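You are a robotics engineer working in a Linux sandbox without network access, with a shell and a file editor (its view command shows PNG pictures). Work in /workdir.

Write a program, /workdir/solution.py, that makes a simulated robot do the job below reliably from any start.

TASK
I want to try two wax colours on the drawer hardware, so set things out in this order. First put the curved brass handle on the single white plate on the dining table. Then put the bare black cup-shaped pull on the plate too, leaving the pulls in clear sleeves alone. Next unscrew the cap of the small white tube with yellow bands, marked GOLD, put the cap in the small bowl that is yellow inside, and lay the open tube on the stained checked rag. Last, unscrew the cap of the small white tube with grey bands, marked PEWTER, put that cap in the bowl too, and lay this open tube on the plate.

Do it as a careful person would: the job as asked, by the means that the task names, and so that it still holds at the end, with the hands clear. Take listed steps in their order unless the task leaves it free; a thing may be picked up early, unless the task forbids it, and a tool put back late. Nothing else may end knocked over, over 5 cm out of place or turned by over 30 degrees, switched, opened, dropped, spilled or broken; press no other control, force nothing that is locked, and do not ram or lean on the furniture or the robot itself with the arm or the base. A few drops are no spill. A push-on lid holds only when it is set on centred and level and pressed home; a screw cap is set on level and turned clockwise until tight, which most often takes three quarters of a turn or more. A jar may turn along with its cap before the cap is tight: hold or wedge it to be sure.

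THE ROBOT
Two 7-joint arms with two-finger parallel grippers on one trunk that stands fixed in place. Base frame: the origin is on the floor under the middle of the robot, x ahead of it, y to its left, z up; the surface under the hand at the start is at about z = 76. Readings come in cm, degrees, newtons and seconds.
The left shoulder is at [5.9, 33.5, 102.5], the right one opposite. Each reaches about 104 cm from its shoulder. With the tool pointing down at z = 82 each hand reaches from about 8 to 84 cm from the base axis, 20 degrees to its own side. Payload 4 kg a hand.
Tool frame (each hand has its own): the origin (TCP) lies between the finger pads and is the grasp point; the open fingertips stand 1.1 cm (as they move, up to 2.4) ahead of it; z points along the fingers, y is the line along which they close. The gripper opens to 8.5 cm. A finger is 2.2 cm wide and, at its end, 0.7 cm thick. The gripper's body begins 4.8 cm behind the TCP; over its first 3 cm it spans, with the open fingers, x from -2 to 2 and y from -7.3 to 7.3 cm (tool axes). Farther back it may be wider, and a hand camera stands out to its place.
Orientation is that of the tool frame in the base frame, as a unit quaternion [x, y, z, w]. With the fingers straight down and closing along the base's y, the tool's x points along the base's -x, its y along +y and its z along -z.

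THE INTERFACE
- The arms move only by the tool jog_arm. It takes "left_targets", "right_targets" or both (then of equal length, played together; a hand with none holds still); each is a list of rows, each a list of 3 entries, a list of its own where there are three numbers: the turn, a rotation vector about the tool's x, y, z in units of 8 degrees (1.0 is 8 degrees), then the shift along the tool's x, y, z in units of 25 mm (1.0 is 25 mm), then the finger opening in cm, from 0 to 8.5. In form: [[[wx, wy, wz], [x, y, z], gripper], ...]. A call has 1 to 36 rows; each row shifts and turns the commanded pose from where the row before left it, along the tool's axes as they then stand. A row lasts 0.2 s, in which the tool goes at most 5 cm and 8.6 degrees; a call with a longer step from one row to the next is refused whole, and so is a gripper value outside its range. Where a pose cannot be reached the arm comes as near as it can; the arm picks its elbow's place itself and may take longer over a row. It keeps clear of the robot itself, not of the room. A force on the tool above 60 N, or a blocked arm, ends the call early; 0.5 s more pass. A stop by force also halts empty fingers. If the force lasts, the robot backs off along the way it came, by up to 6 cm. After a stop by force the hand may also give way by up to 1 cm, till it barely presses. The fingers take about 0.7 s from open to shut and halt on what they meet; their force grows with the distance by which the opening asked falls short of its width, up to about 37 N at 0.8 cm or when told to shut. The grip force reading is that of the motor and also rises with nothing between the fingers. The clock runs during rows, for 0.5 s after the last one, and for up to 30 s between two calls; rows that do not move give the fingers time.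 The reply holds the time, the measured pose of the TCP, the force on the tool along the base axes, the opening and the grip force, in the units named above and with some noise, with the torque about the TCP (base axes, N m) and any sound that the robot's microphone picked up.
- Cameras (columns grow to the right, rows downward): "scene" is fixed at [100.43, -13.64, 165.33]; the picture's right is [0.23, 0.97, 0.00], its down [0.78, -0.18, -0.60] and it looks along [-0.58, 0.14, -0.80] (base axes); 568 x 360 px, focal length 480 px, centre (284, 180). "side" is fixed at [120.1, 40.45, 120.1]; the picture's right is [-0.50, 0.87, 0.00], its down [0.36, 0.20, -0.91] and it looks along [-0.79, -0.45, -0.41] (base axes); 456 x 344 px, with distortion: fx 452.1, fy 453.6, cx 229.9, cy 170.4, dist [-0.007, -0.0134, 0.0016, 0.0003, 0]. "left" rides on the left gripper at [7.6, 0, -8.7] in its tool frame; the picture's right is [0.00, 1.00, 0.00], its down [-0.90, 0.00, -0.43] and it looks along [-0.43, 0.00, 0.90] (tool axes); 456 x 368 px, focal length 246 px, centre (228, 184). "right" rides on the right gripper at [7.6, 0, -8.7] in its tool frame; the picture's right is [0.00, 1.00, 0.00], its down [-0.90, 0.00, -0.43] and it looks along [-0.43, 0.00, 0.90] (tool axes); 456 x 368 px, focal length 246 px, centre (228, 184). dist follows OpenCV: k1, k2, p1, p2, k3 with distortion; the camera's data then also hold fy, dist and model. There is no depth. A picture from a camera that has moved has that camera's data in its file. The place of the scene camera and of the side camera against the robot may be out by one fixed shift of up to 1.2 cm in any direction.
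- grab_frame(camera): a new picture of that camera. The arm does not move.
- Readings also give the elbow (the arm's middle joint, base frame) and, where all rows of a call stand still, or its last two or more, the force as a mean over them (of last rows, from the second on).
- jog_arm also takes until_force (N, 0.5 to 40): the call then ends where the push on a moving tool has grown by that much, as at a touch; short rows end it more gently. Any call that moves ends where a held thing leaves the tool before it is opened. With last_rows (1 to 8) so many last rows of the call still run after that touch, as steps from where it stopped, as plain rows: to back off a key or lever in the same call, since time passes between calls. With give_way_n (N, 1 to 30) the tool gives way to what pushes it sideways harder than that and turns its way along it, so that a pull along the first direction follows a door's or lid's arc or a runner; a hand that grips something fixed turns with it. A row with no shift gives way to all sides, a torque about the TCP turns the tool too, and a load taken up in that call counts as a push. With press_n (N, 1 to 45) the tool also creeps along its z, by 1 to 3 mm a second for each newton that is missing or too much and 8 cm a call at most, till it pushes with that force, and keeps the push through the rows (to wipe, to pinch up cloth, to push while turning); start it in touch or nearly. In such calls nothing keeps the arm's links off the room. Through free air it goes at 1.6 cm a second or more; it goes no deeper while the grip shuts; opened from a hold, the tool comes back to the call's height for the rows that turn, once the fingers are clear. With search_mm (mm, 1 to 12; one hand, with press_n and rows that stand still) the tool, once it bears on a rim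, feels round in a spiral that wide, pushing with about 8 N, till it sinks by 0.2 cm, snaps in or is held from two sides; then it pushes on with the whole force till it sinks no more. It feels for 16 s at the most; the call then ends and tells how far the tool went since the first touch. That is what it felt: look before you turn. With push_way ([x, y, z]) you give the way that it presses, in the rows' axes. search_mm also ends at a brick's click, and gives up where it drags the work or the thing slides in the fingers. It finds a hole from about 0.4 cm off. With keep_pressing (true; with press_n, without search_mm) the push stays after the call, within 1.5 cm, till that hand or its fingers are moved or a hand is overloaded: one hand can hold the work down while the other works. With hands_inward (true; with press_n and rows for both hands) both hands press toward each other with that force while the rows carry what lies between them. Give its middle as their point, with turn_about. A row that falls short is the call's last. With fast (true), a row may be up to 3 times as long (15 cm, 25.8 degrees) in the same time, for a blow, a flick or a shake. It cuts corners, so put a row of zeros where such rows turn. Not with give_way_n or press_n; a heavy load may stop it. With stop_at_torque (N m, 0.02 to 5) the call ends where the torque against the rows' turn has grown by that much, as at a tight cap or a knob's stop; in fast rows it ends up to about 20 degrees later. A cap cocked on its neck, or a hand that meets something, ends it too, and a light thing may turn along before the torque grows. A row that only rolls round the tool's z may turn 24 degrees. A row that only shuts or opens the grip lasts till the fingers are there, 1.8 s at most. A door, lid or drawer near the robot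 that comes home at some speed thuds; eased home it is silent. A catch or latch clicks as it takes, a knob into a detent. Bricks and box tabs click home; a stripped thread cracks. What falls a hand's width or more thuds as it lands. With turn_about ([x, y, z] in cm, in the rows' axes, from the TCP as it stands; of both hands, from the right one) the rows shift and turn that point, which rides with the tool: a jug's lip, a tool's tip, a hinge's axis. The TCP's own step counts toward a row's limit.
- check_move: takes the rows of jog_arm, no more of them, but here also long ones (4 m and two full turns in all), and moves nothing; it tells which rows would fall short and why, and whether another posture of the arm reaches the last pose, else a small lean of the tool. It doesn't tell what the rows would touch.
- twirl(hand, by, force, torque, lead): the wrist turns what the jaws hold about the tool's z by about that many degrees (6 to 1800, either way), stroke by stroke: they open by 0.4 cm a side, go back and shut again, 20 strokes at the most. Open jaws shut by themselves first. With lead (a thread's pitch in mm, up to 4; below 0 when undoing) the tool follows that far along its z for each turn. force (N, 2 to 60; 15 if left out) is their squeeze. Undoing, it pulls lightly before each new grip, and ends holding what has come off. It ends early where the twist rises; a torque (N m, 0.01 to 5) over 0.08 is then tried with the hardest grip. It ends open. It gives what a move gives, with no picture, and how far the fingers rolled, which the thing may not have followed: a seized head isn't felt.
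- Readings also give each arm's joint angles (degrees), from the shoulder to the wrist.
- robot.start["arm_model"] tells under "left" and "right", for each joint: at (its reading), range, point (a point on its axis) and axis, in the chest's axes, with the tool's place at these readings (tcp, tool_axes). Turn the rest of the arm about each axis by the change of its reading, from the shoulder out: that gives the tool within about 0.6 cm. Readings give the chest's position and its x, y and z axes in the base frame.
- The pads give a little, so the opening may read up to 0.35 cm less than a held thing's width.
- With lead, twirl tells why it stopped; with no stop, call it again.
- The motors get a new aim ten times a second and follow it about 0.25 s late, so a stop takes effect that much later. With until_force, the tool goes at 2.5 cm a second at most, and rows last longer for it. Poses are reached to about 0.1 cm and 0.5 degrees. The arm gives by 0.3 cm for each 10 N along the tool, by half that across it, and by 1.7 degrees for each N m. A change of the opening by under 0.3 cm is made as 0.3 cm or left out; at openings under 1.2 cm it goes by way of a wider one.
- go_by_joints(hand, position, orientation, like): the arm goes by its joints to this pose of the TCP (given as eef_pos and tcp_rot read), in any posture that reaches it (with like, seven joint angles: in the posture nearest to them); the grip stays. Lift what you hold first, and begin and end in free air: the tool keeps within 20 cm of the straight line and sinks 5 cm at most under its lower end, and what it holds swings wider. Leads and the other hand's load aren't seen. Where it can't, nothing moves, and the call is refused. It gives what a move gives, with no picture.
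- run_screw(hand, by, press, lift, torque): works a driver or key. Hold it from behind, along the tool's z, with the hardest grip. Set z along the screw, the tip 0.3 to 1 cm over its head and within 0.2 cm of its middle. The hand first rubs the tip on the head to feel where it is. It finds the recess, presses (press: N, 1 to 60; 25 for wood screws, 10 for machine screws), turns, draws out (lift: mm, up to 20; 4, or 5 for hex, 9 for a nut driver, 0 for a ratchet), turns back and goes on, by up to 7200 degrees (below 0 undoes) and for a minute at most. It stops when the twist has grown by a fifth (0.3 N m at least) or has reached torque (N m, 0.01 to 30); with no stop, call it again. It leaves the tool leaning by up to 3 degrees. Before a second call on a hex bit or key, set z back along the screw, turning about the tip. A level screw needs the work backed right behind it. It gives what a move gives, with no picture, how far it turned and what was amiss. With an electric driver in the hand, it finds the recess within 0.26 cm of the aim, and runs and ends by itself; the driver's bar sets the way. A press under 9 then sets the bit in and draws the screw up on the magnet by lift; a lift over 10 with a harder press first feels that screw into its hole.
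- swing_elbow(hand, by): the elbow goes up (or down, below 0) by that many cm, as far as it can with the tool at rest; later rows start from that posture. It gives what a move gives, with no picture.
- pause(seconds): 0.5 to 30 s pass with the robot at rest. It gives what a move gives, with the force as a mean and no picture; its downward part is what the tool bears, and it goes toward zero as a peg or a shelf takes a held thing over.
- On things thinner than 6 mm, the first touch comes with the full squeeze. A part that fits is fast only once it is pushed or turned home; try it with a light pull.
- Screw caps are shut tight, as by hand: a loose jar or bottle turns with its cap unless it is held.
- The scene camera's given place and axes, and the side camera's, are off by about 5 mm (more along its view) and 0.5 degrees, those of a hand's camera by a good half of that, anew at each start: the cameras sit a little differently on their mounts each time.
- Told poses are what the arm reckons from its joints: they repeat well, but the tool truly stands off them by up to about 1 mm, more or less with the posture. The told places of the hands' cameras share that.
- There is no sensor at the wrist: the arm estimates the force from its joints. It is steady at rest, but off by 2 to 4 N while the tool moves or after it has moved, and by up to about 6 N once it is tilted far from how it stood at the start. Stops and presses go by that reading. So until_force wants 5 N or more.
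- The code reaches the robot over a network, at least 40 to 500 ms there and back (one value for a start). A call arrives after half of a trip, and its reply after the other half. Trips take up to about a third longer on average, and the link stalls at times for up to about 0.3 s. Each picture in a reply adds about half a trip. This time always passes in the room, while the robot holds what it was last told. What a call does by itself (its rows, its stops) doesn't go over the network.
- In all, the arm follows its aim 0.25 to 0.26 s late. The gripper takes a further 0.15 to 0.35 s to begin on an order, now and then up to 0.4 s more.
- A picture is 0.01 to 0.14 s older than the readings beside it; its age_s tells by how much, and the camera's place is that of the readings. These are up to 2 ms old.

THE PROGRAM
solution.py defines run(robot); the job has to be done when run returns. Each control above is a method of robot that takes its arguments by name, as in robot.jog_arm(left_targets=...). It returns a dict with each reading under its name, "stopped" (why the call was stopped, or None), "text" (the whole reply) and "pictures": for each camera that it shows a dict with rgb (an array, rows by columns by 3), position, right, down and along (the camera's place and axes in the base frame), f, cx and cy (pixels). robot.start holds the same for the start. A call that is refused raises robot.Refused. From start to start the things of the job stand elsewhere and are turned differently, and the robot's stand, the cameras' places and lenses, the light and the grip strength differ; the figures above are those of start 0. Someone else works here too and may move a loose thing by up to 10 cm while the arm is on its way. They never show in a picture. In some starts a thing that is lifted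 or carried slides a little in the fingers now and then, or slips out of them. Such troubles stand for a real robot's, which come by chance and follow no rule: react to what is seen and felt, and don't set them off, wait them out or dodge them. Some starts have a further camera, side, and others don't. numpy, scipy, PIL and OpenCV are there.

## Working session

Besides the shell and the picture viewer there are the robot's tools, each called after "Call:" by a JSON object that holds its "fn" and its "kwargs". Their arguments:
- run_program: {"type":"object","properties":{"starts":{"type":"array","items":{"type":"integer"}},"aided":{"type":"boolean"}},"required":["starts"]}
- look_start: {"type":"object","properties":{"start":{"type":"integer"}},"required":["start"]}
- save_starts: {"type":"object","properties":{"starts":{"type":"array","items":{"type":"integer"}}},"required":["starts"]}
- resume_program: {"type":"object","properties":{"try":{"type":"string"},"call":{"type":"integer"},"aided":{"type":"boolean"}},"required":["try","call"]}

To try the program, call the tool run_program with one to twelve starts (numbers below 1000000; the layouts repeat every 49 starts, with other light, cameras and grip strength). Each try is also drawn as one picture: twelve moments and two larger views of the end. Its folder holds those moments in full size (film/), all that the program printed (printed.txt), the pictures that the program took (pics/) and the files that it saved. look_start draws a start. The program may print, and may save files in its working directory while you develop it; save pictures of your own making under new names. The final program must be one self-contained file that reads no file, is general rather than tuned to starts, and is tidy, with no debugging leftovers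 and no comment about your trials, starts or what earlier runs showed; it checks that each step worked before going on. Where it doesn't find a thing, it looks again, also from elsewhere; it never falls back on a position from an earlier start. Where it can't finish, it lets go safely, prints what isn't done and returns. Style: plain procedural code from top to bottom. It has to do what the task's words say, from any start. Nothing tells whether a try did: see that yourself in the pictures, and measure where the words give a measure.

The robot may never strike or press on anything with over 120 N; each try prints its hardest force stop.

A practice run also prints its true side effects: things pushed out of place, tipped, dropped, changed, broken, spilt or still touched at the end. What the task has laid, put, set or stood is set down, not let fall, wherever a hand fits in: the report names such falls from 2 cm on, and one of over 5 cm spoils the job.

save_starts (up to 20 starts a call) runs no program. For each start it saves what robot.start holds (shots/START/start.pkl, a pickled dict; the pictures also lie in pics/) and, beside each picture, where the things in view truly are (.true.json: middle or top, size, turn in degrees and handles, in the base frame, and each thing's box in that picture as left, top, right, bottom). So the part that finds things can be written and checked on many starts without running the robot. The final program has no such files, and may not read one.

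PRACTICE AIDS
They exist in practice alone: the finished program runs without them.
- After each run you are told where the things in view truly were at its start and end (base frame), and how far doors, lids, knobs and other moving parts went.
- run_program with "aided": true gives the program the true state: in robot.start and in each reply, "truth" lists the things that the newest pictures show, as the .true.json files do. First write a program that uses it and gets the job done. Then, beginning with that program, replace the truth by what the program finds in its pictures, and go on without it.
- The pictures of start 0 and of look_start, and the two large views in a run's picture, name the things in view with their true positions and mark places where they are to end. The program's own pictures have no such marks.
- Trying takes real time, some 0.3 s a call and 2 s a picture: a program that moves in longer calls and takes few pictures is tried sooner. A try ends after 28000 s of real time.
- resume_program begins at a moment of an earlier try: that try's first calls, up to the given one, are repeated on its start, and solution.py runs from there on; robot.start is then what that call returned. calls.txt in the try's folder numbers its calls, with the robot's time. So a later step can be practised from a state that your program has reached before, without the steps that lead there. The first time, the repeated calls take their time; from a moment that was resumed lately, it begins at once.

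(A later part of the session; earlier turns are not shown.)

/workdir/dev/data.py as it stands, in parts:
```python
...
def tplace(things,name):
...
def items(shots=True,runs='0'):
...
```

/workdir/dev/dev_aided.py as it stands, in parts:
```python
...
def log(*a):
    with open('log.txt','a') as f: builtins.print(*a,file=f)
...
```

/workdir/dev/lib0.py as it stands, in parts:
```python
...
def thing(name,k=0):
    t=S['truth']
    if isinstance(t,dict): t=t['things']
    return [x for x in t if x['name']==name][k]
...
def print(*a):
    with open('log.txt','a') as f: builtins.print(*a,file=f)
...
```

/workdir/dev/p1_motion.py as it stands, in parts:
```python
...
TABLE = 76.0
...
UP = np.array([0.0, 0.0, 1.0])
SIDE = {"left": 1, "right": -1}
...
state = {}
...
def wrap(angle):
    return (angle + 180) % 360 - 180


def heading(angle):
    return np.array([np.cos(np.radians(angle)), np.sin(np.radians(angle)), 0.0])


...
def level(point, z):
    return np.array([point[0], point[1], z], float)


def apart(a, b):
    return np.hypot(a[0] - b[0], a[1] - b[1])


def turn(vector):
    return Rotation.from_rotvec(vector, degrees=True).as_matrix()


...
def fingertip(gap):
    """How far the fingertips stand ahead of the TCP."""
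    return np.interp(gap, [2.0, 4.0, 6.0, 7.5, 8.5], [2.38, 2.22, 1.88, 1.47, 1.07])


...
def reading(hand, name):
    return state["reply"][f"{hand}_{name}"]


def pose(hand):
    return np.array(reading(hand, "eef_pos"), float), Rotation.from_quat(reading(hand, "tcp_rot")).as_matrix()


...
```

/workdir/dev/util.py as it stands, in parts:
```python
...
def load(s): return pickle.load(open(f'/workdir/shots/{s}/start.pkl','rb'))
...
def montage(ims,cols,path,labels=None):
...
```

```bash
cd /workdir/dev; cat > p2_vision.py <<'EOF'


# ---------------------------------------------------------------- seeing

def ramp(value, zero, one):
    return np.clip((value - zero) / (one - zero), 0, 1)


def sample(image, picture, points):
    """The image's values where the picture shows these points, NaN outside it."""
    rays = points - picture["position"]
    depth = np.maximum(rays @ picture["along"], 0.01) / picture["f"]
    rows = picture["cy"] - 0.5 + rays @ picture["down"] / depth
    columns = picture["cx"] - 0.5 + rays @ picture["right"] / depth
    return ndimage.map_coordinates(image, [rows, columns], order=1, cval=np.nan)


def behind_fingers(picture, points):
    eye = (picture["position"] - picture["tcp"]) @ picture["axes"]
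    rays = (points - picture["position"]) @ picture["axes"]
    hit = eye + rays * ((1.1 - eye[0]) / np.minimum(rays[..., :1], -0.001))
    beside = np.abs(hit[..., 1]) > 0.75 * picture["gap"] / 2 - 0.1
    return (hit[..., 2] < fingertip(picture["gap"]) + 0.3) & (beside | (hit[..., 2] < -3.4) | (picture["gap"] < 7))


def camera_offset(picture):
    """How far the camera sits from its told place, from the bright edges of the open finger pads."""
    sides = [((1.1, y, z), (0, out, 0)) for y, out in ((4.38, -0.07), (5.01, 0.07)) for z in np.linspace(-2.25, 0.9, 8)]
    ends = [((1.1, y, z), (0, 0, out)) for z, out in ((-2.45, -0.07), (1.1, 0.1)) for y in np.linspace(4.5, 4.9, 5)]
    edges, outward = np.moveaxis(np.concatenate([np.array(sides + ends) * (1, side, 1) for side in (1, -1)]), 1, 0)
    offset = np.zeros(3)
    for step, count in ((0.1, 10), (0.025, 4)):
        offsets = offset + step * np.array(list(itertools.product(range(-count, count + 1), repeat=3)))
        inside, outside = (sample(picture["grey"], picture, picture["tcp"] + (points - offsets[:, None]) @ picture["axes"].T)
                           for points in (edges - outward, edges + outward))
        contrast = np.clip(inside - outside, 0, None).mean(1)
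        offset = offsets[np.argmax(contrast)]
    return offset if contrast.max() > 15 else np.zeros(3)


def develop(hand, picture):
    """Adds the hand's pose and maps of how well each pixel has the colour of each kind of thing."""
    tcp, axes = pose(hand)
    red, green, blue = cv2.split(cv2.GaussianBlur(picture["rgb"].astype(np.float32), (0, 0), 0.7))
    grey = np.minimum(np.minimum(red, green), blue)
    yellowness = np.log((green + 10) / (blue + 10))
    redness = cv2.GaussianBlur(np.log((red + 10) / ((green + blue) / 2 + 10)), (0, 0), 1.0)
    return dict(picture, position=picture["position"] + axes @ state["offset"][hand], tcp=tcp, axes=axes,
                gap=reading(hand, "finger_gap"), grey=grey, yellowness=yellowness, redness=redness,
                white=ramp(green, 100, 160), cloth=ramp(blue, 90, 140) * ramp(yellowness, 0.2, 0.1),
                brass=ramp(yellowness, 0.18, 0.32) * ramp(green, 25, 50), yellow=ramp(yellowness, 0.4, 0.55),
                black=ramp(redness, 0.14, 0.0) * ramp(grey, 170, 130))


def table_grid(centre, half, z, scale):
    steps = np.arange(-round(half * scale), round(half * scale) + 1) / scale
    return level(centre, z) + np.stack(np.meshgrid(steps, steps, [0.0], indexing="ij"), -1)[:, :, 0]


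def top_view(picture, colour, points):
    return np.where(behind_fingers(picture, points), np.nan, sample(picture[colour], picture, points))


def outside_by(name, x, y):
    """How far points in a thing's own frame lie outside its outline (negative inside)."""
    y = np.abs(y)
    if name == "handle":
        along = np.linspace(0, 5, 60)
        bar = [np.interp(along, range(6), v) for v in ((0, -0.08, -0.38, -0.93, -1.88, -3.4), (0, 1.5, 3, 4.4, 5.05, 5.05))]
        return np.hypot(x[..., None] - bar[0], y[..., None] - bar[1]).min(-1) - 0.5
    if name == "pull":
        return np.maximum(-2.0 - x, (np.hypot((x + 2.0) / 4.0, y / 4.8) - 1) * 4.4)
    if name in TUBES:
        return np.maximum(np.abs(x - 0.25) - 4.15, y - np.interp(x, [-3.9, 2.55, 3.0], [1.4, 0.95, 0.75]))
    if name == "rag":
        return np.maximum(np.abs(x) - 8.5, y - 4.0)
    return np.hypot(x, y) - {"plate": 8.5, "bowl": 5.7, "cap": 0.8}[name]


TUBES = ("gold", "pewter")
# For each thing: its colour map, the height of its outline, its radius and the width of the band compared round it.
LOOKS = {"handle": ("brass", 0.5, 7.5, 0.9), "pull": ("black", 0.6, 6.5, 1.0), "gold": ("white", 0.85, 5.5, 0.8),
         "pewter": ("white", 0.85, 5.5, 0.8), "plate": ("white", 1.9, 10.0, 1.3), "bowl": ("yellow", 4.5, 7.0, 1.2),
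         "rag": ("cloth", 0.4, 12.0, 2.5), "cap": ("white", 0.8, 2.0, 0.7)}


def match(name, picture, centre, half, scale, angles):
    """For each point of a grid round centre: how well the thing's outline fits there at best, and at which angle."""
    colour, height, radius, band = LOOKS[name]
    points = table_grid(centre, half + radius, TABLE + height, scale)
    view = np.nan_to_num(top_view(picture, colour, points), nan=0.5).astype(np.float32)
    scores = []
    for angle in angles:
        own = table_grid((0, 0), radius, 0, scale) @ turn(angle * UP)
        distance = outside_by(name, own[..., 0], own[..., 1])
        inside, near = ramp(distance * scale, 0.5, -0.5), ramp((np.abs(distance) - band) * scale, 0.5, -0.5)
        kernel = inside * near / np.sum(inside * near) - (1 - inside) * near / np.sum((1 - inside) * near)
        scores.append(cv2.matchTemplate(view, kernel.astype(np.float32), cv2.TM_CCORR))
    edge = (len(view) - len(scores[0])) // 2
    return np.max(scores, 0), points[edge:-edge, edge:-edge], np.array(angles)[np.argmax(scores, 0)]


def sightings(name, picture, centre, half):
    """The best fits (score, place, angle) of a thing's outline within half of centre."""
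    is_round = name in ("plate", "bowl", "cap")
    scores, points, angles = match(name, picture, centre, half, 3, [0] if is_round else range(0, 360, 10))
    peaks = (scores == ndimage.maximum_filter(scores, 13)) & (scores > 0.25)
    found = []
    for index in np.argsort(-scores[peaks])[:4]:
        near = [0] if is_round else angles[peaks][index] + np.arange(-10, 11, 2)
        fine, spots, turns = match(name, picture, points[peaks][index], 0.8, 10, near)
        best = np.unravel_index(np.argmax(fine), fine.shape)
        found.append((fine[best], level(spots[best], TABLE), turns[best]))
    return sorted(found, key=lambda sighting: -sighting[0])
EOF
cat > ev.py <<'EOF'
import sys, time, collections
from data import *
cv2.setNumThreads(1)
np.set_printoptions(precision=2,suppress=True,linewidth=220)
exec(open('p1_motion.py').read()+open('p2_vision.py').read())
OFF=pickle.load(open('off.pkl','rb')) if os.path.exists('off.pkl') else {}
def dev(i):
    state['reply']=i['reply']; state['offset']={i['hand']:OFF.get((i['id'],i['hand']),np.zeros(3))}
    return develop(i['hand'],i['pic'])
def calibrate(I):
    new=False
    for i in I:
        if i['tag']=='start' and (i['id'],i['hand']) not in OFF: OFF[i['id'],i['hand']]=camera_offset(dev(i)); new=True
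    if new: pickle.dump(OFF,open('off.pkl','wb'))
def vis(name,p,pl):
    g=table_grid((0,0),LOOKS[name][2],0,2); g=g[np.abs(outside_by(name,g[...,0],g[...,1]))<.6]
    return np.isfinite(top_view(p,'grey',pl[0]+LOOKS[name][1]*UP+g@turn(pl[1]*UP).T)).mean()
EOF
cat > ev1.py <<'EOF'
from ev import *
from multiprocessing import Pool
I=items(); calibrate(I)
I=[i for i in I if i['tag'] in('start','survey') or 'hover' in i['tag']]
def one(k):
    i=I[k]; p=dev(i); out=[]
    c=p['position']+p['along']*(TABLE-p['position'][2])/p['along'][2]
    for n in sys.argv[1:]:
        if n in('handle','pull') and i['tag'].split('_')[0] in('gold','pewter'): continue
        pl=tplace(i['things'],n); v=vis(n,p,pl) if pl else 0
        S=sightings(n,p,c,40)
        same=[pl] if n not in TUBES else [tplace(i['things'],m) for m in TUBES]
        hit=[s for s in S if pl and apart(s[1],pl[0])<(4 if n=='rag' else 2)]
        miss=[s for s in S if not any(q and apart(s[1],q[0])<(6 if n=='rag' else 2) for q in same)]
        out.append((n,k,v,pl,hit[0] if hit else None,miss[0] if miss else None))
    return out
t=time.time()
R=[r for o in Pool(2).map(one,range(len(I))) for r in o]; print(time.time()-t)
for n in sys.argv[1:]:
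    r=[x for x in R if x[0]==n]
    pos=sorted([((x[4][0] if x[4] else 0),I[x[1]]['id'],I[x[1]]['tag'],I[x[1]]['hand'][0]) for x in r if x[2]>.97])
    neg=sorted([(x[5][0],I[x[1]]['id'],I[x[1]]['tag'],I[x[1]]['hand'][0],x[5][1][:2].round().tolist()) for x in r if x[5]],reverse=True)
    print('==',n,len(pos),np.percentile([p[0] for p in pos],[0,5,25,50,100]))
    print(' low',*['%.2f %s %s %s;'%p for p in pos[:6]]); print(' neg',*['%.2f %s %s %s %s;'%p for p in neg[:8]])
    for tags in (('start','survey'),(n+'_hover',)):
        E=np.array([[*((x[4][1]-x[3][0])@turn(x[3][1]*UP))[:2],wrap(x[4][2]-x[3][1]),x[4][0]] for x in r if x[4] and x[2]>.97 and I[x[1]]['tag'] in tags])
        if len(E): print(' err',tags,len(E),E.mean(0),E.std(0),E.min(0),E.max(0))
EOF
python3 ev1.py handle pull gold pewter plate bowl rag
```

```text
74.00462627410889
== handle 69 [0.48 0.59 0.69 0.75 0.83]
 low 0.48 s30 start r; 0.48 016_start30 start r; 0.57 018_start22 survey r; 0.57 016_start22 survey r; 0.60 016_start37 handle_hover l; 0.61 018_start15 start r;
 neg 0.45 s34 start r [40.0, -48.0]; 0.43 s18 start r [43.0, -35.0]; 0.40 s27 start r [49.0, -47.0]; 0.37 s31 start r [44.0, -42.0]; 0.37 018_start31 start r [44.0, -42.0]; 0.37 016_start31 start r [44.0, -42.0]; 0.36 s25 start r [37.0, -44.0]; 0.35 s12 start r [37.0, -43.0];
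 err ('start', 'survey') 54 [0.2  0.03 0.24 0.72] [0.12 0.24 1.6  0.07] [-0.03 -0.36 -3.    0.48] [0.42 0.7  3.   0.82]
 err ('handle_hover',) 15 [ 0.16 -0.   -0.27  0.72] [0.08 0.15 1.34 0.07] [-0.   -0.47 -3.    0.6 ] [0.27 0.2  2.   0.83]
== pull 76 [0.5  0.58 0.61 0.75 0.91]
 low 0.50 s4 start l; 0.57 s33 start l; 0.57 016_start30 start l; 0.57 s30 start l; 0.58 s9 start l; 0.58 s34 start l;
 neg 0.60 015_start1 survey r [66.0, -24.0]; 0.59 016_start37 survey r [61.0, -14.0]; 0.58 s28 start r [61.0, -24.0]; 0.58 018_start28 start r [61.0, -24.0]; 0.58 016_start30 survey r [66.0, -24.0]; 0.58 018_start5 survey r [61.0, -19.0]; 0.57 s30 start r [66.0, -24.0]; 0.57 016_start30 start r [66.0, -24.0];
 err ('start', 'survey') 60 [ 0.05 -0.06  1.1   0.72] [0.3  0.31 4.73 0.11] [-0.49 -0.67 -8.    0.5 ] [ 0.69  0.57 20.    0.89]
 err ('pull_hover',) 15 [-0.12  0.04  0.27  0.78] [0.11 0.32 2.41 0.09] [-0.29 -0.4  -3.    0.61] [0.08 0.69 5.   0.91]
== gold 96 [0.54 0.67 0.78 0.85 0.9 ]
 low 0.54 016_start22 pewter_hover l; 0.55 016_start22 pewter_hover l; 0.58 016_start22 pewter_hover l; 0.63 016_start22 pewter_hover l; 0.67 016_start22 pewter_hover l; 0.68 016_start22 pewter_hover l;
 neg 0.86 016_start37 survey l [95.0, 30.0]; 0.82 016_start22 survey l [95.0, 20.0]; 0.82 018_start13 survey l [95.0, 25.0]; 0.82 018_start22 survey l [95.0, 20.0]; 0.81 018_start15 survey l [95.0, 20.0]; 0.81 018_start10 survey l [95.0, 30.0]; 0.79 018_start8 survey l [95.0, 25.0]; 0.79 018_start28 survey l [95.0, 20.0];
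 err ('start', 'survey') 66 [-0.05  0.02 -0.13  0.83] [0.16 0.14 3.2  0.05] [-0.4  -0.26 -8.38  0.72] [0.33 0.45 3.62 0.9 ]
 err ('gold_hover',) 22 [ 0.37 -0.05  0.45  0.87] [0.21 0.11 1.18 0.01] [ 0.06 -0.26 -1.89  0.85] [0.84 0.21 1.62 0.89]
== pewter 87 [0.74 0.79 0.84 0.86 0.91]
 low 0.74 s25 start r; 0.75 016_start31 start r; 0.75 018_start31 start r; 0.75 s31 start r; 0.78 s4 start r; 0.80 s36 start r;
 neg 0.86 016_start37 survey l [95.0, 30.0]; 0.82 016_start22 survey l [95.0, 20.0]; 0.82 018_start13 survey l [95.0, 25.0]; 0.82 018_start22 survey l [95.0, 20.0]; 0.81 018_start15 survey l [95.0, 20.0]; 0.81 018_start10 survey l [95.0, 30.0]; 0.79 018_start8 survey l [95.0, 25.0]; 0.79 018_start28 survey l [95.0, 20.0];
 err ('start', 'survey') 54 [ 0.03  0.11 -0.92  0.85] [0.11 0.11 1.31 0.04] [-0.21 -0.17 -2.7   0.74] [0.3  0.35 2.07 0.91]
 err ('pewter_hover',) 33 [ 0.36 -0.01  0.23  0.85] [0.23 0.1  0.91 0.02] [-0.34 -0.26 -1.25  0.81] [0.74 0.23 2.07 0.89]
== plate 17 [0.84 0.9  0.92 0.92 0.94]
 low 0.84 s0 start l; 0.91 016_start31 start l; 0.91 018_start31 start l; 0.91 s31 start l; 0.92 016_start31 start r; 0.92 018_start31 start r;
 neg 0.29 018_start15 survey l [61.0, 37.0]; 0.28 s27 start l [48.0, 20.0]; 0.28 s25 start r [35.0, -50.0]; 0.27 s20 start l [49.0, 25.0]; 0.27 s30 start l [48.0, 20.0]; 0.27 016_start30 start l [48.0, 20.0]; 0.26 018_start22 survey l [61.0, 36.0]; 0.26 016_start22 survey l [61.0, 36.0];
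 err ('start', 'survey') 17 [-0.12  0.02  0.    0.92] [0.15 0.21 0.   0.02] [-0.36 -0.25  0.    0.84] [0.16 0.36 0.   0.94]
== bowl 3 [0.61 0.61 0.61 0.61 0.61]
 low 0.61 016_start31 start r; 0.61 018_start31 start r; 0.61 s31 start r;
 neg
 err ('start', 'survey') 3 [-0.03  0.08  0.    0.61] [0. 0. 0. 0.] [-0.03  0.08  0.    0.61] [-0.03  0.08  0.    0.61]
== rag 31 [0.61 0.62 0.64 0.65 0.67]
 low 0.61 018_start5 start l; 0.61 s5 start l; 0.63 018_start10 start l; 0.63 s4 start l; 0.63 016_start10 start l; 0.63 s10 start l;
 neg 0.65 016_start10 gold_hover l [43.0, 10.0]; 0.61 016_start10 gold_hover l [43.0, 10.0]; 0.61 016_start37 survey l [90.0, 8.0]; 0.59 s26 start l [33.0, -4.0]; 0.58 s4 start l [46.0, 9.0]; 0.58 s12 start r [33.0, 1.0]; 0.57 s10 start l [44.0, 10.0]; 0.57 016_start10 start l [44.0, 10.0];
 err ('start', 'survey') 31 [  1.64  -2.71 149.35   0.65] [0.17 0.13 0.93 0.02] [  1.32  -2.93 148.     0.61] [  1.97  -2.46 150.     0.67]
```

```bash
cd /workdir/dev; cat > ev2.py <<'EOF'
from ev import *
from multiprocessing import Pool
I=items(); calibrate(I)
I=[i for i in I if (i['tag']=='start' and i['id'][0]=='s') or i['tag'] in('survey','pull_hover')]
def one(k):
    i=I[k]; p=dev(i)
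    c=p['position']+p['along']*(TABLE-p['position'][2])/p['along'][2]
    pl=tplace(i['things'],'pull')
    return [(s[0],k,s,bool(pl and apart(s[1],pl[0])<2),vis('pull',p,s[1:])) for s in sightings('pull',p,c,40)]
R=[r for o in Pool(2).map(one,range(len(I))) for r in o]
pos=sorted([r for r in R if r[3] and r[4]>.97],key=lambda r:r[0]); neg=sorted([r for r in R if not r[3]],key=lambda r:-r[0])
ims=[];lab=[]
for r in pos[:15]+neg[:15]:
    p=dev(I[r[1]]); g=r[2][1]+.6*UP+table_grid((0,0),8,0,11)@turn(r[2][2]*UP).T
    rgb=np.dstack([np.nan_to_num(sample(p['rgb'][...,k].astype(float),p,g)) for k in range(3)])
    ims+=[(255*(rgb/255)**.7).astype(np.uint8),(255*np.nan_to_num(ramp(top_view(p,'redness',g),-.15,.35),nan=0)).astype(np.uint8)]; lab+=['%.2f %s'%(r[0],I[r[1]]['id']),r[3]]
montage(ims,10,'/workdir/view/a.png',lab)
EOF
python3 ev2.py
```

```text
(no output)
```

View /workdir/view/a.png

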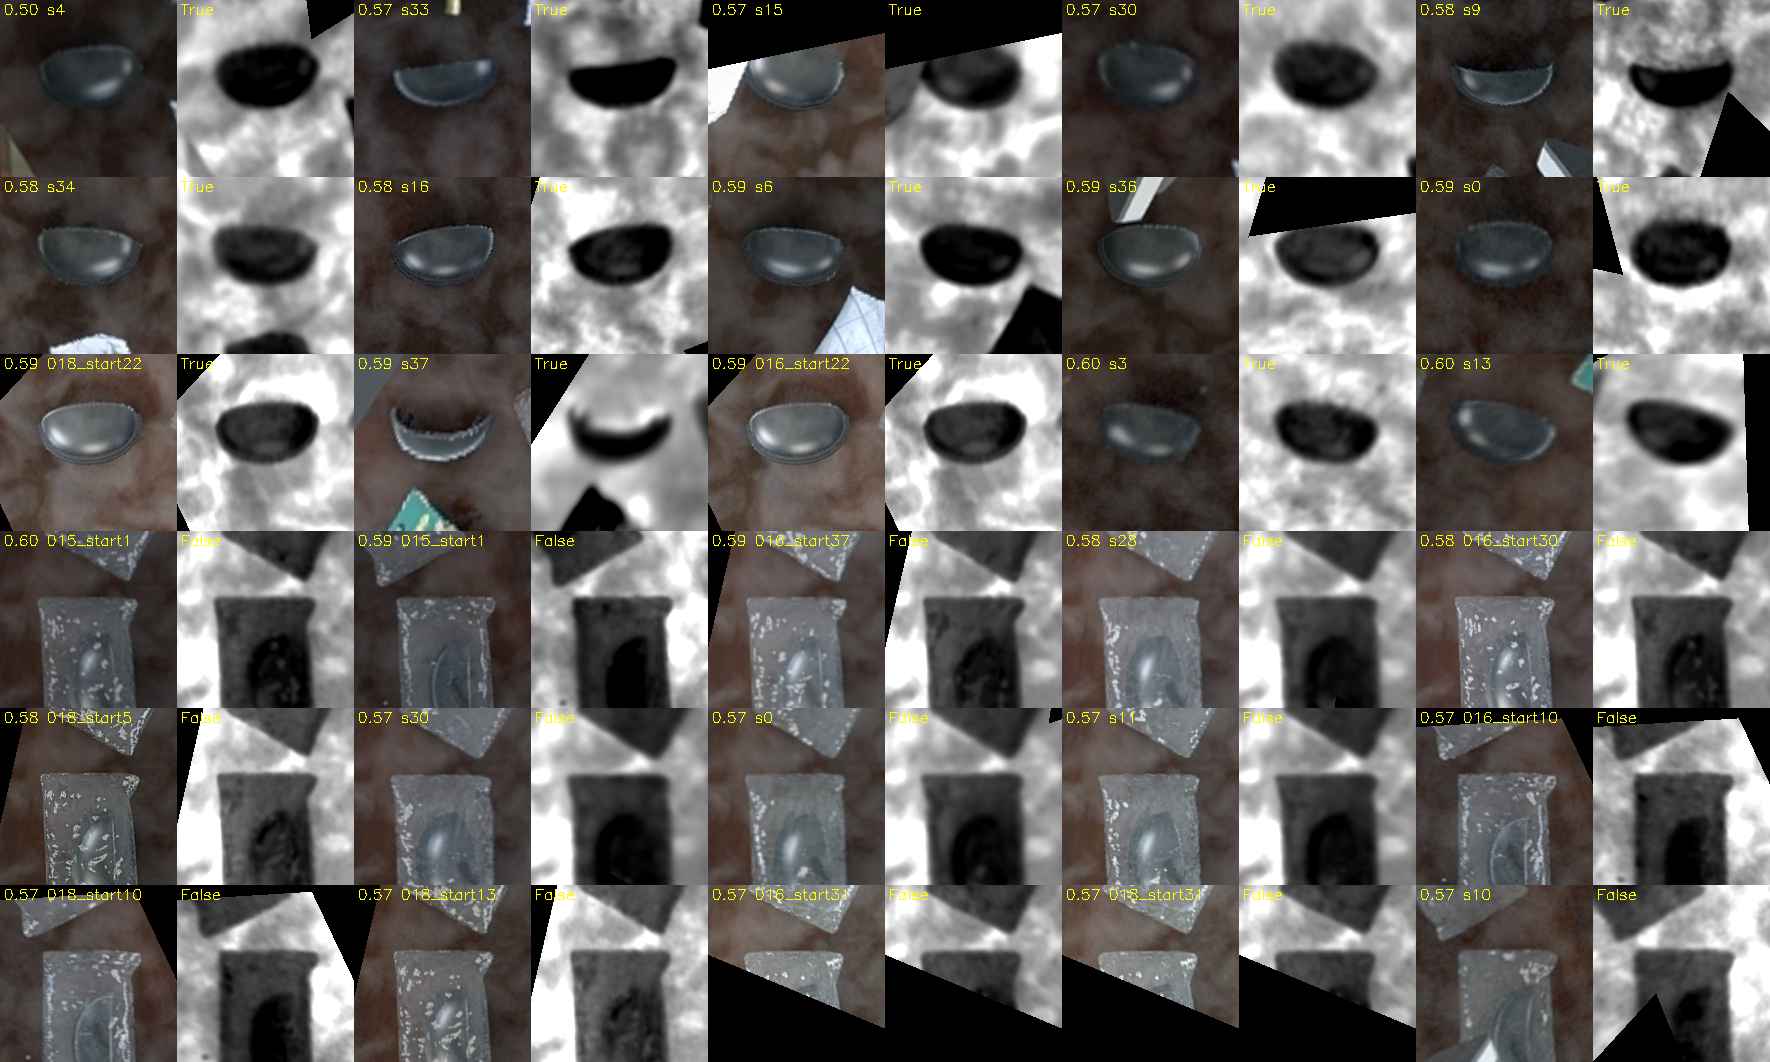

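```bash
cd /workdir/dev; python3 - <<'EOF'
s=open('p2_vision.py').read()
a=s.index('def outside_by')
s=s[:a]+'''def chain(*discs):
    return np.concatenate([np.linspace(a, b, 8) for a, b in zip(discs, discs[1:])])


def mirrored(discs):
    return np.concatenate([discs, np.multiply(discs, (1, -1, 1, 1))])


TUBES = ("gold", "pewter")
HANDLE = mirrored(chain((0, 0, 0.5, 0.53), (-0.08, 1.5, 0.5, 0.53), (-0.38, 3.0, 0.5, 0.53), (-0.93, 4.4, 0.5, 0.53),
                        (-1.88, 5.05, 0.5, 0.53), (-3.4, 5.05, 0.5, 0.53)))
PULL = np.array([(-1.7 + 3.4 * np.cos(a) * np.cos(b), 4.5 * np.sin(a), 2.25 * np.cos(a) * np.sin(b), 0.33)
                 for a in np.linspace(-1.57, 1.57, 33) for b in np.linspace(0, 1.57, 12)])
TUBE = mirrored(chain((-3.6, 0, 0.3, 0.3), (-3.6, 1.1, 0.3, 0.3), (-3.1, 0.65, 0.4, 0.72), (1.9, 0, 1.0, 0.97),
                      (3.0, 0, 1.1, 0.65), (3.75, 0, 1.2, 0.78)))
# For each thing: its colour map, its shape as discs (x, y, height, radius), and the band compared along its outline.
LOOKS = {"handle": ("brass", HANDLE, 0.9), "pull": ("black", PULL, 1.2), "gold": ("white", TUBE, 0.8),
         "pewter": ("white", TUBE, 0.8), "plate": ("white", np.array([(0, 0, 1.9, 8.5)]), 1.3),
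         "bowl": ("yellow", np.array([(0, 0, 4.5, 5.5)]), 2.5), "cap": ("white", np.array([(0, 0, 0.8, 0.85)]), 0.7),
         "rag": ("cloth", chain((-5.5, 0, 0.4, 4.2), (5.5, 0, 0.4, 4.2)), 4.0)}


def outline(name, picture, centre, angle, scale):
    """The top view that the picture would give of the thing lying there, as a mask."""
    _, discs, band = LOOKS[name]
    eye = picture["position"] - level(centre, TABLE)
    zoom = (eye[2] - discs[:, 2].mean()) / (eye[2] - discs[:, 2:3])
    middles = eye + (discs[:, :3] @ turn(angle * UP).T - eye) * zoom
    half = round((extent(name) + band) * scale)
    mask = np.zeros((6 * half + 3,) * 2, np.float32)
    for (x, y, _), radius in zip(middles * scale + half + 1 / 3, discs[:, 3] * zoom[:, 0] * scale - 1 / 6):
        cv2.circle(mask, (round(48 * y), round(48 * x)), round(48 * radius), 1.0, -1, shift=4)
    return cv2.resize(mask, (2 * half + 1,) * 2, interpolation=cv2.INTER_AREA)


def extent(name):
    x, y, _, radius = LOOKS[name][1].T
    return np.max(np.hypot(x, y) + radius) + 0.3


def match(name, picture, centre, half, scale, angles):
    """For each point of a grid round centre: how well the thing's outline fits there at best, and at which angle."""
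    colour, discs, band = LOOKS[name]
    points = table_grid(centre, half + extent(name) + band, TABLE + discs[:, 2].mean(), scale)
    view = np.nan_to_num(top_view(picture, colour, points), nan=0.5).astype(np.float32)
    brush = cv2.getStructuringElement(cv2.MORPH_ELLIPSE, (2 * round(band * scale) + 1,) * 2)
    scores = []
    for angle in angles:
        mask = outline(name, picture, centre, angle, scale)
        inner, outer = mask - cv2.erode(mask, brush), cv2.dilate(mask, brush) - mask
        scores.append(cv2.matchTemplate(view, inner / inner.sum() - outer / outer.sum(), cv2.TM_CCORR))
    edge = len(mask) // 2
    return np.max(scores, 0), points[edge:-edge, edge:-edge], np.array(angles)[np.argmax(scores, 0)]


def sightings(name, picture, centre, half):
    """The best fits (score, place, angle) of a thing's outline within half of centre."""
    turns = len(LOOKS[name][1]) > 1
    all_round = np.arange(0, 360 if turns else 1, 12)
    scores, points, _ = match(name, picture, centre, half, 2.5, all_round)
    peaks = (scores == ndimage.maximum_filter(scores, 15)) & (scores > 0.25)
    found = []
    for point in points[peaks][np.argsort(-scores[peaks])][:6]:
        angles = all_round
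        for window, scale in ((1.6, 5), (0.6, 12)):
            fit = match(name, picture, point, window, scale, angles)
            score, point, angle = (part[np.unravel_index(np.argmax(fit[0]), fit[0].shape)] for part in fit)
            angles = np.unique(angle + turns * np.arange(-8, 9, 2))
        found.append((score, level(point, TABLE), angle))
    return sorted(found, key=lambda sighting: -sighting[0])
'''
open('p2_vision.py','w').write(s)
s=open('ev.py').read()
s=s[:s.index('def vis')]+'''def vis(name,p,pl):
    d=LOOKS[name][1]; g=np.concatenate([d[:,:3]+(d[:,3:]+.4)*heading(a) for a in range(0,360,20)])
    return np.isfinite(top_view(p,'grey',pl[0]+g@turn(pl[1]*UP).T)).mean()
'''
open('ev.py','w').write(s)
EOF
sed -i 's/x\[2\]>.97/x[2]>.99/g' ev1.py; python3 ev1.py handle pull pewter plate bowl rag
```

```text
349.64890909194946
== handle 64 [0.49 0.58 0.69 0.75 0.82]
 low 0.49 s30 start r; 0.49 016_start30 start r; 0.57 018_start22 survey r; 0.57 016_start22 survey r; 0.61 018_start15 start r; 0.61 s15 start r;
 neg 0.45 s34 start r [40.0, -48.0]; 0.43 s18 start r [43.0, -35.0]; 0.41 s27 start r [49.0, -47.0]; 0.38 s31 start r [44.0, -42.0]; 0.38 018_start31 start r [44.0, -42.0]; 0.38 016_start31 start r [44.0, -42.0]; 0.37 s25 start r [37.0, -44.0]; 0.36 s21 start r [33.0, -23.0];
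 err ('start', 'survey') 49 [ 0.2  -0.03 -0.04  0.72] [0.14 0.19 1.35 0.08] [-0.08 -0.36 -3.    0.49] [0.41 0.39 3.   0.82]
 err ('handle_hover',) 15 [ 0.16 -0.01 -0.13  0.72] [0.08 0.13 1.36 0.06] [ 0.   -0.39 -3.    0.61] [0.3  0.19 2.   0.81]
== pull 76 [0.54 0.66 0.8  0.85 0.93]
 low 0.54 s9 start l; 0.60 s33 start l; 0.64 018_start22 pull_hover l; 0.65 016_start22 pull_hover l; 0.66 s4 start l; 0.72 018_start15 pull_hover l;
 neg 0.58 016_start37 survey r [61.0, -14.0]; 0.57 s28 start r [61.0, -24.0]; 0.57 018_start28 start r [61.0, -24.0]; 0.57 015_start1 survey r [66.0, -17.0]; 0.57 018_start5 survey r [61.0, -19.0]; 0.57 s33 start l [53.0, -9.0]; 0.56 s11 start r [61.0, -14.0]; 0.56 s0 start r [61.0, -14.0];
 err ('start', 'survey') 60 [-0.11 -0.06  0.23  0.83] [0.19 0.22 2.45 0.07] [ -0.64  -0.46 -11.     0.54] [0.42 0.44 6.   0.92]
 err ('pull_hover',) 15 [-0.08 -0.01  0.    0.84] [0.12 0.22 1.15 0.09] [-0.3  -0.37 -2.    0.64] [0.13 0.49 3.   0.93]
== pewter 87 [0.73 0.79 0.83 0.85 0.9 ]
 low 0.73 s25 start r; 0.76 016_start31 start r; 0.76 018_start31 start r; 0.76 s31 start r; 0.78 s4 start r; 0.80 s12 start r;
 neg 0.83 018_start28 survey l [95.0, 20.0]; 0.83 018_start10 survey l [95.0, 30.0]; 0.83 018_start8 survey l [95.0, 25.0]; 0.83 016_start22 survey l [95.0, 20.0]; 0.83 018_start22 survey l [95.0, 20.0]; 0.81 018_start13 survey l [95.0, 25.0]; 0.80 016_start37 survey l [96.0, 30.0]; 0.77 016_start10 survey l [95.0, 30.0];
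 err ('start', 'survey') 54 [-0.01  0.09  0.    0.84] [0.1  0.11 0.98 0.03] [-0.24 -0.19 -0.7   0.73] [0.22 0.33 2.07 0.89]
 err ('pewter_hover',) 33 [ 0.14 -0.    0.35  0.86] [0.19 0.1  0.92 0.03] [-0.13 -0.24 -0.7   0.82] [0.49 0.18 2.07 0.9 ]
== plate 16 [0.92 0.92 0.92 0.93 0.94]
 low 0.92 016_start31 start r; 0.92 018_start31 start r; 0.92 s31 start r; 0.92 016_start31 start l; 0.92 018_start31 start l; 0.92 s31 start l;
 neg 0.29 018_start15 survey l [61.0, 36.0]; 0.28 s27 start l [48.0, 20.0]; 0.28 s25 start r [35.0, -50.0]; 0.26 016_start22 survey l [61.0, 36.0];
 err ('start', 'survey') 16 [-0.09 -0.    0.    0.93] [0.16 0.19 0.   0.01] [-0.32 -0.24  0.    0.92] [0.21 0.24 0.   0.94]
== bowl 3 [0.82 0.82 0.82 0.82 0.82]
 low 0.82 016_start31 start r; 0.82 018_start31 start r; 0.82 s31 start r;
 neg
 err ('start', 'survey') 3 [-0.35  0.23  0.    0.82] [0. 0. 0. 0.] [-0.35  0.23  0.    0.82] [-0.35  0.23  0.    0.82]
== rag 27 [0.72 0.72 0.75 0.77 0.78]
 low 0.72 018_start5 start l; 0.72 s5 start l; 0.74 s20 start l; 0.74 s4 start l; 0.74 016_start30 start l; 0.74 s30 start l;
 neg 0.65 016_start10 gold_hover l [43.0, 10.0]; 0.64 s26 start l [34.0, -4.0]; 0.64 s12 start r [33.0, 1.0]; 0.63 016_start37 survey l [90.0, 8.0]; 0.62 s34 start l [34.0, 2.0]; 0.61 s10 start l [45.0, 10.0]; 0.61 016_start10 start l [45.0, 10.0]; 0.61 018_start10 start l [44.0, 10.0];
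 err ('start', 'survey') 27 [  0.95  -2.17 148.3    0.76] [0.16 0.16 0.71 0.02] [  0.59  -2.43 148.     0.72] [  1.25  -1.78 150.     0.78]
```

```bash
cd /workdir/dev; cat > ev3.py <<'EOF'
from ev import *
I=items(False); name=sys.argv[1]
I=[i for i in I if i['tag']==sys.argv[2]]
ims=[];lab=[]
for i in I[:20]:
    p=dev(i); pl=tplace(i['things'],name); S=sightings(name,p,pl[0],3); s=S[0] if S else (0,*pl)
    h=LOOKS[name][1][:,2].mean(); H=extent(name)+LOOKS[name][2]; sc=int(95/H)
    g=table_grid(s[1],H,TABLE+h,sc)
    rgb=np.dstack([np.nan_to_num(sample(p['rgb'][...,k].astype(float),p,g)) for k in range(3)])
    f=np.dstack([(255*np.nan_to_num(top_view(p,LOOKS[name][0],g),nan=.5)).astype(np.uint8)]*3)
    m=outline(name,p,s[1],s[2],sc); cv2.drawContours(f,cv2.findContours((m>.5).astype(np.uint8),0,1)[0],-1,(255,0,0),1)
    ims+=[(255*(rgb/255)**.8).astype(np.uint8),f]; lab+=[i['id'][2:],'%.2f'%s[0]]
montage(ims,10,'/workdir/view/'+sys.argv[3]+'.png',lab)
EOF
python3 ev3.py pull pull_hover a; python3 ev3.py handle handle_hover b; python3 -c "
import cv2,numpy as np
a=cv2.imread('../view/a.png');b=cv2.imread('../view/b.png');w=min(a.shape[1],b.shape[1]);cv2.imwrite('../view/a.png',np.vstack([a[:,:w],b[:,:w]]))"
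```

```text
(no output)
```

View /workdir/view/a.png

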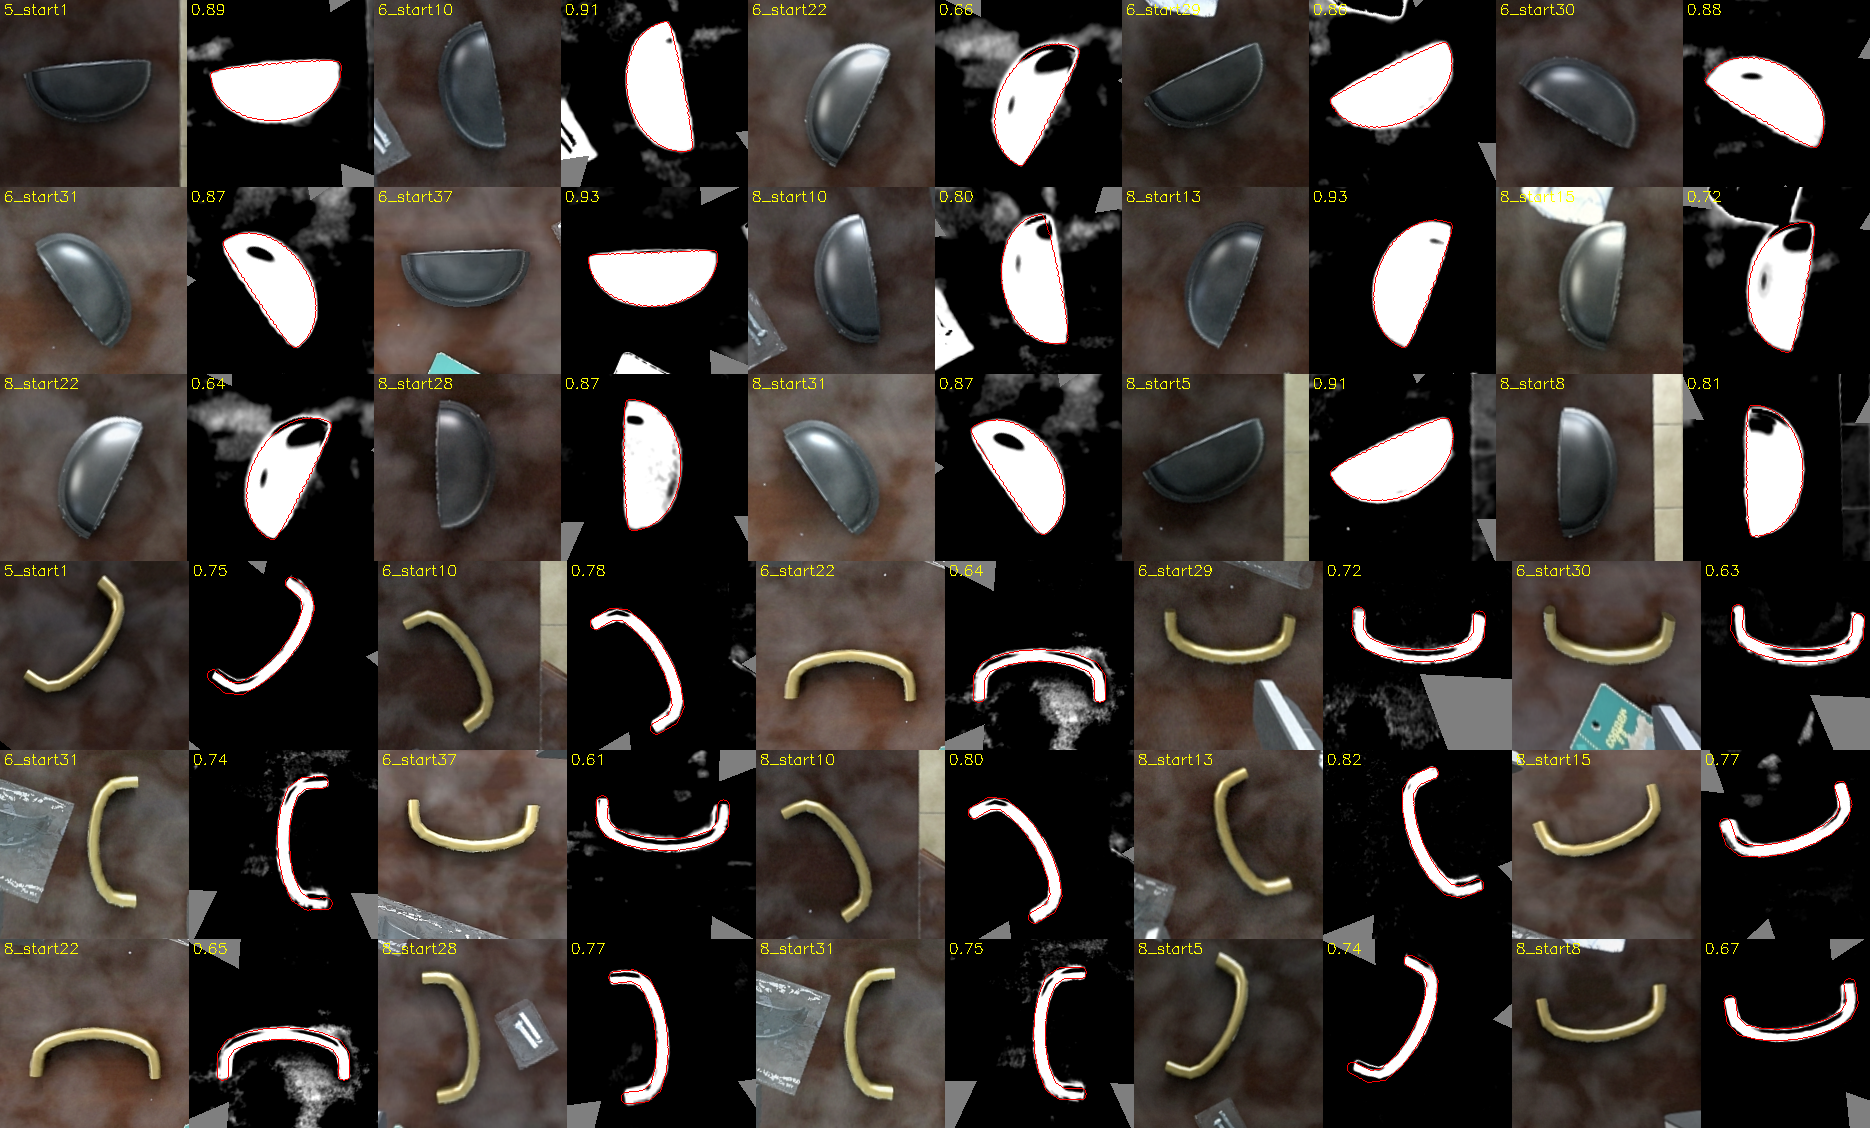

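```bash
cd /workdir/dev; python3 - <<'EOF'
s=open('p2_vision.py').read()
a=s.index('def develop'); b=s.index('def table_grid')
s=s[:a]+'''def develop(camera, picture):
    """Adds maps of how well each pixel has the colour of each kind of thing, and the pose of the camera's hand."""
    red, green, blue = cv2.split(cv2.GaussianBlur(picture["rgb"].astype(np.float32), (0, 0), 0.7))
    yellowness = (green - blue) / np.sqrt(green + 10)
    redness = cv2.GaussianBlur(np.log((red + 10) / ((green + blue) / 2 + 10)), (0, 0), 1.0)
    picture = dict(picture, grey=np.minimum(np.minimum(red, green), blue), yellowness=yellowness, redness=redness,
                   white=ramp(green, 100, 160), dark=ramp(green, 160, 100), pale=ramp(blue, 90, 140) * ramp(yellowness, 3, 2),
                   brass=ramp(yellowness, 1.7, 2.8), yellow=ramp(yellowness, 4.0, 5.5), black=ramp(redness, 0.13, 0.0))
    if camera in SIDE:
        tcp, axes = pose(camera)
        picture.update(position=picture["position"] + axes @ state["offset"][camera], tcp=tcp, axes=axes,
                       gap=reading(camera, "finger_gap"))
    return picture


'''+s[b:]
s=s.replace('''    return np.where(behind_fingers(picture, points), np.nan,''','''    return np.where("tcp" in picture and behind_fingers(picture, points), np.nan,''')
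a=s.index('def outline')
s=s[:a]+'''def extent(name):
    _, discs, band = LOOKS[name]
    return np.max(np.hypot(discs[:, 0], discs[:, 1]) + discs[:, 3]) + band + 0.3


def outline(name, picture, centre, angle, scale):
    """Masks of the bands just inside and outside the outline that the thing, lying there, has in a top view."""
    _, discs, band = LOOKS[name]
    eye = picture["position"] - level(centre, TABLE)
    zoom = (eye[2] - discs[:, 2].mean()) / (eye[2] - discs[:, 2:3])
    middles = eye + (discs[:, :3] @ turn(angle * UP).T - eye) * zoom
    half = round(extent(name) * scale)
    mask = np.zeros((6 * half + 3,) * 2, np.uint8)
    for (x, y, _), radius in zip((48 * (middles * scale + half) + 16).astype(int).tolist(),
                                 (48 * discs[:, 3] * zoom[:, 0] * scale - 8).astype(int).tolist()):
        cv2.circle(mask, (y, x), radius, 255, -1, shift=4)
    mask = cv2.resize(mask, (2 * half + 1,) * 2, interpolation=cv2.INTER_AREA)
    brush = cv2.getStructuringElement(cv2.MORPH_ELLIPSE, (2 * round(band * scale) + 1,) * 2)
    return np.float32(mask - cv2.erode(mask, brush)), np.float32(cv2.dilate(mask, brush) - mask)


def match(name, picture, centre, half, scale, angles):
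    """For each point of a grid round centre: how well the thing's outline fits there at best, and at which angle."""
    colour, discs, _ = LOOKS[name]
    points = table_grid(centre, half + extent(name), TABLE + discs[:, 2].mean(), scale)
    view = np.float32(np.nan_to_num(top_view(picture, colour, points), nan=0.5))
    bands = [outline(name, picture, centre, angle, scale) for angle in angles]
    scores = [cv2.matchTemplate(view, inner / inner.sum() - outer / outer.sum(), cv2.TM_CCORR) for inner, outer in bands]
    edge = round(extent(name) * scale)
    return np.max(scores, 0), points[edge:-edge, edge:-edge], angles[np.argmax(scores, 0)]


def weakest_side(name, picture, point, angle):
    """The contrast along the worst half of a fitted outline, and the share of the outline that is in view."""
    points = table_grid(point, extent(name), point[2], 8)
    view = top_view(picture, LOOKS[name][0], points)
    inner, outer = outline(name, picture, point, angle, 8)
    shown = np.isfinite(view) & (inner + outer > 0)
    halves = [shown & ((points - points[inner > 0].mean(0)) @ heading(side) > 0) for side in range(0, 360, 30)]
    contrasts = [np.average(view[half], weights=inner[half]) - np.average(view[half], weights=outer[half])
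                 for half in halves if min(inner[half].sum() / inner.sum(), outer[half].sum() / outer.sum()) > 0.2]
    return min(contrasts, default=0.0), outer[shown].sum() / outer.sum()


def sightings(name, picture, centre, half):
    """The fits (contrast, share in view, place, angle) of a thing's outline within half of centre, best first."""
    turns = len(LOOKS[name][1]) > 1
    all_round = np.arange(0, 360 if turns else 1, 12)
    scores, points, _ = match(name, picture, centre, half, 2.5, all_round)
    peaks = (scores == ndimage.maximum_filter(scores, 15)) & (scores > 0.25)
    found = []
    for point in points[peaks][np.argsort(-scores[peaks])][:10]:
        angles = all_round
        for window, scale in ((1.6, 5), (0.6, 10)):
            fit = match(name, picture, point, window, scale, angles)
            _, point, angle = (part[np.unravel_index(np.argmax(fit[0]), fit[0].shape)] for part in fit)
            angles = np.unique(angle + turns * np.arange(-8, 9, 2))
        found.append((*weakest_side(name, picture, point, angle), level(point, TABLE), angle))
    return sorted(found, key=lambda sighting: -sighting[0] * sighting[1])
'''
s=s.replace('''HANDLE = mirrored(chain((0, 0, 0.5, 0.53), (-0.08, 1.5, 0.5, 0.53), (-0.38, 3.0, 0.5, 0.53), (-0.93, 4.4, 0.5, 0.53),
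                        (-1.88, 5.05, 0.5, 0.53), (-3.4, 5.05, 0.5, 0.53)))''','''HANDLE = mirrored(chain(*[(x, y, 0.55, 0.58) for x, y in
                          ((0, 0), (-0.08, 1.5), (-0.38, 3.0), (-0.93, 4.4), (-1.88, 5.05), (-3.25, 5.05))]))''')
open('p2_vision.py','w').write(s)
EOF
cat > ev1.py <<'EOF'
from ev import *
from multiprocessing import Pool
I=items(); calibrate(I)
I=[i for i in I if (i['tag']=='start' and i['id'][0]=='s') or i['tag']=='survey' or 'hover' in i['tag'] or 'hold' in i['tag'] or 'check' in i['tag']]
def one(k):
    i=I[k]; p=dev(i); out=[]
    c=p['position']+p['along']*(TABLE-p['position'][2])/p['along'][2]
    for n in sys.argv[1:]:
        if i['tag'] not in('start','survey') and not i['tag'].startswith(n) and not(n=='plate' and i['tag'] in('pull_check','pewter_check')): continue
        if n in TUBES+('pull',) and 'check' in i['tag']: continue
        pl=tplace(i['things'],n); v=vis(n,p,pl) if pl else 0
        S=sightings(n,p,c,35)
        same=[pl] if n not in TUBES else [tplace(i['things'],m) for m in TUBES]
        hit=[s for s in S if pl and apart(s[2],pl[0])<(6 if n=='rag' else 2)]
        miss=[s for s in S if s[1]>(.4 if n in('plate','bowl','rag') else .85) and not any(q and apart(s[2],q[0])<(8 if n=='rag' else 2) for q in same) and not(n in TUBES and s[2][0]>90)]
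        out.append((n,k,v,pl,hit[0] if hit else None,max(miss,key=lambda s:s[0]) if miss else None))
    return out
t=time.time()
R=[r for o in Pool(2).map(one,range(len(I)),4) for r in o]; print(time.time()-t)
for n in sys.argv[1:]:
    r=[x for x in R if x[0]==n]; V=.4 if n in('plate','bowl','rag') else .99
    pos=sorted([(*(x[4][:2] if x[4] else (0,0)),I[x[1]]['id'],I[x[1]]['tag'],I[x[1]]['hand'][0]) for x in r if x[2]>V])
    neg=sorted([(*x[5][:2],I[x[1]]['id'],I[x[1]]['tag'],I[x[1]]['hand'][0],x[5][2][:2].round().tolist()) for x in r if x[5]],reverse=True)
    print('==',n,len(pos),np.percentile([p[0] for p in pos],[0,5,25,50,100]))
    print(' low',*['%.2f/%.2f %s %s %s;'%p for p in pos[:6]]); print(' neg',*['%.2f/%.2f %s %s %s %s;'%p for p in neg[:6]])
    for tag in sorted({I[x[1]]['tag'] for x in r}):
        E=np.array([[*((x[4][2]-x[3][0])@turn(x[3][1]*UP))[:2],wrap(x[4][3]-x[3][1]),*x[4][:2]] for x in r if x[4] and x[2]>V and I[x[1]]['tag']==tag])
        if len(E): print(' err',tag,len(E),E.mean(0),E.min(0),E.max(0))
EOF
python3 ev1.py handle pull pewter plate bowl rag
```

```text
multiprocessing.pool.RemoteTraceback: 
"""
Traceback (most recent call last):
  File "/workdir/dev/ev1.py", line 12, in one
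    S=sightings(n,p,c,35)
  File "<string>", line 328, in sightings
  File "<string>", line 305, in match
  File "<string>", line 255, in top_view
KeyError: 'cloth'
"""

The above exception was the direct cause of the following exception:

Traceback (most recent call last):
  File "/workdir/dev/ev1.py", line 19, in <module>
    R=[r for o in Pool(2).map(one,range(len(I)),4) for r in o]; print(time.time()-t)
                  ~~~~~~~~~~~^^^^^^^^^^^^^^^^^^^^^
KeyError: 'cloth'
```

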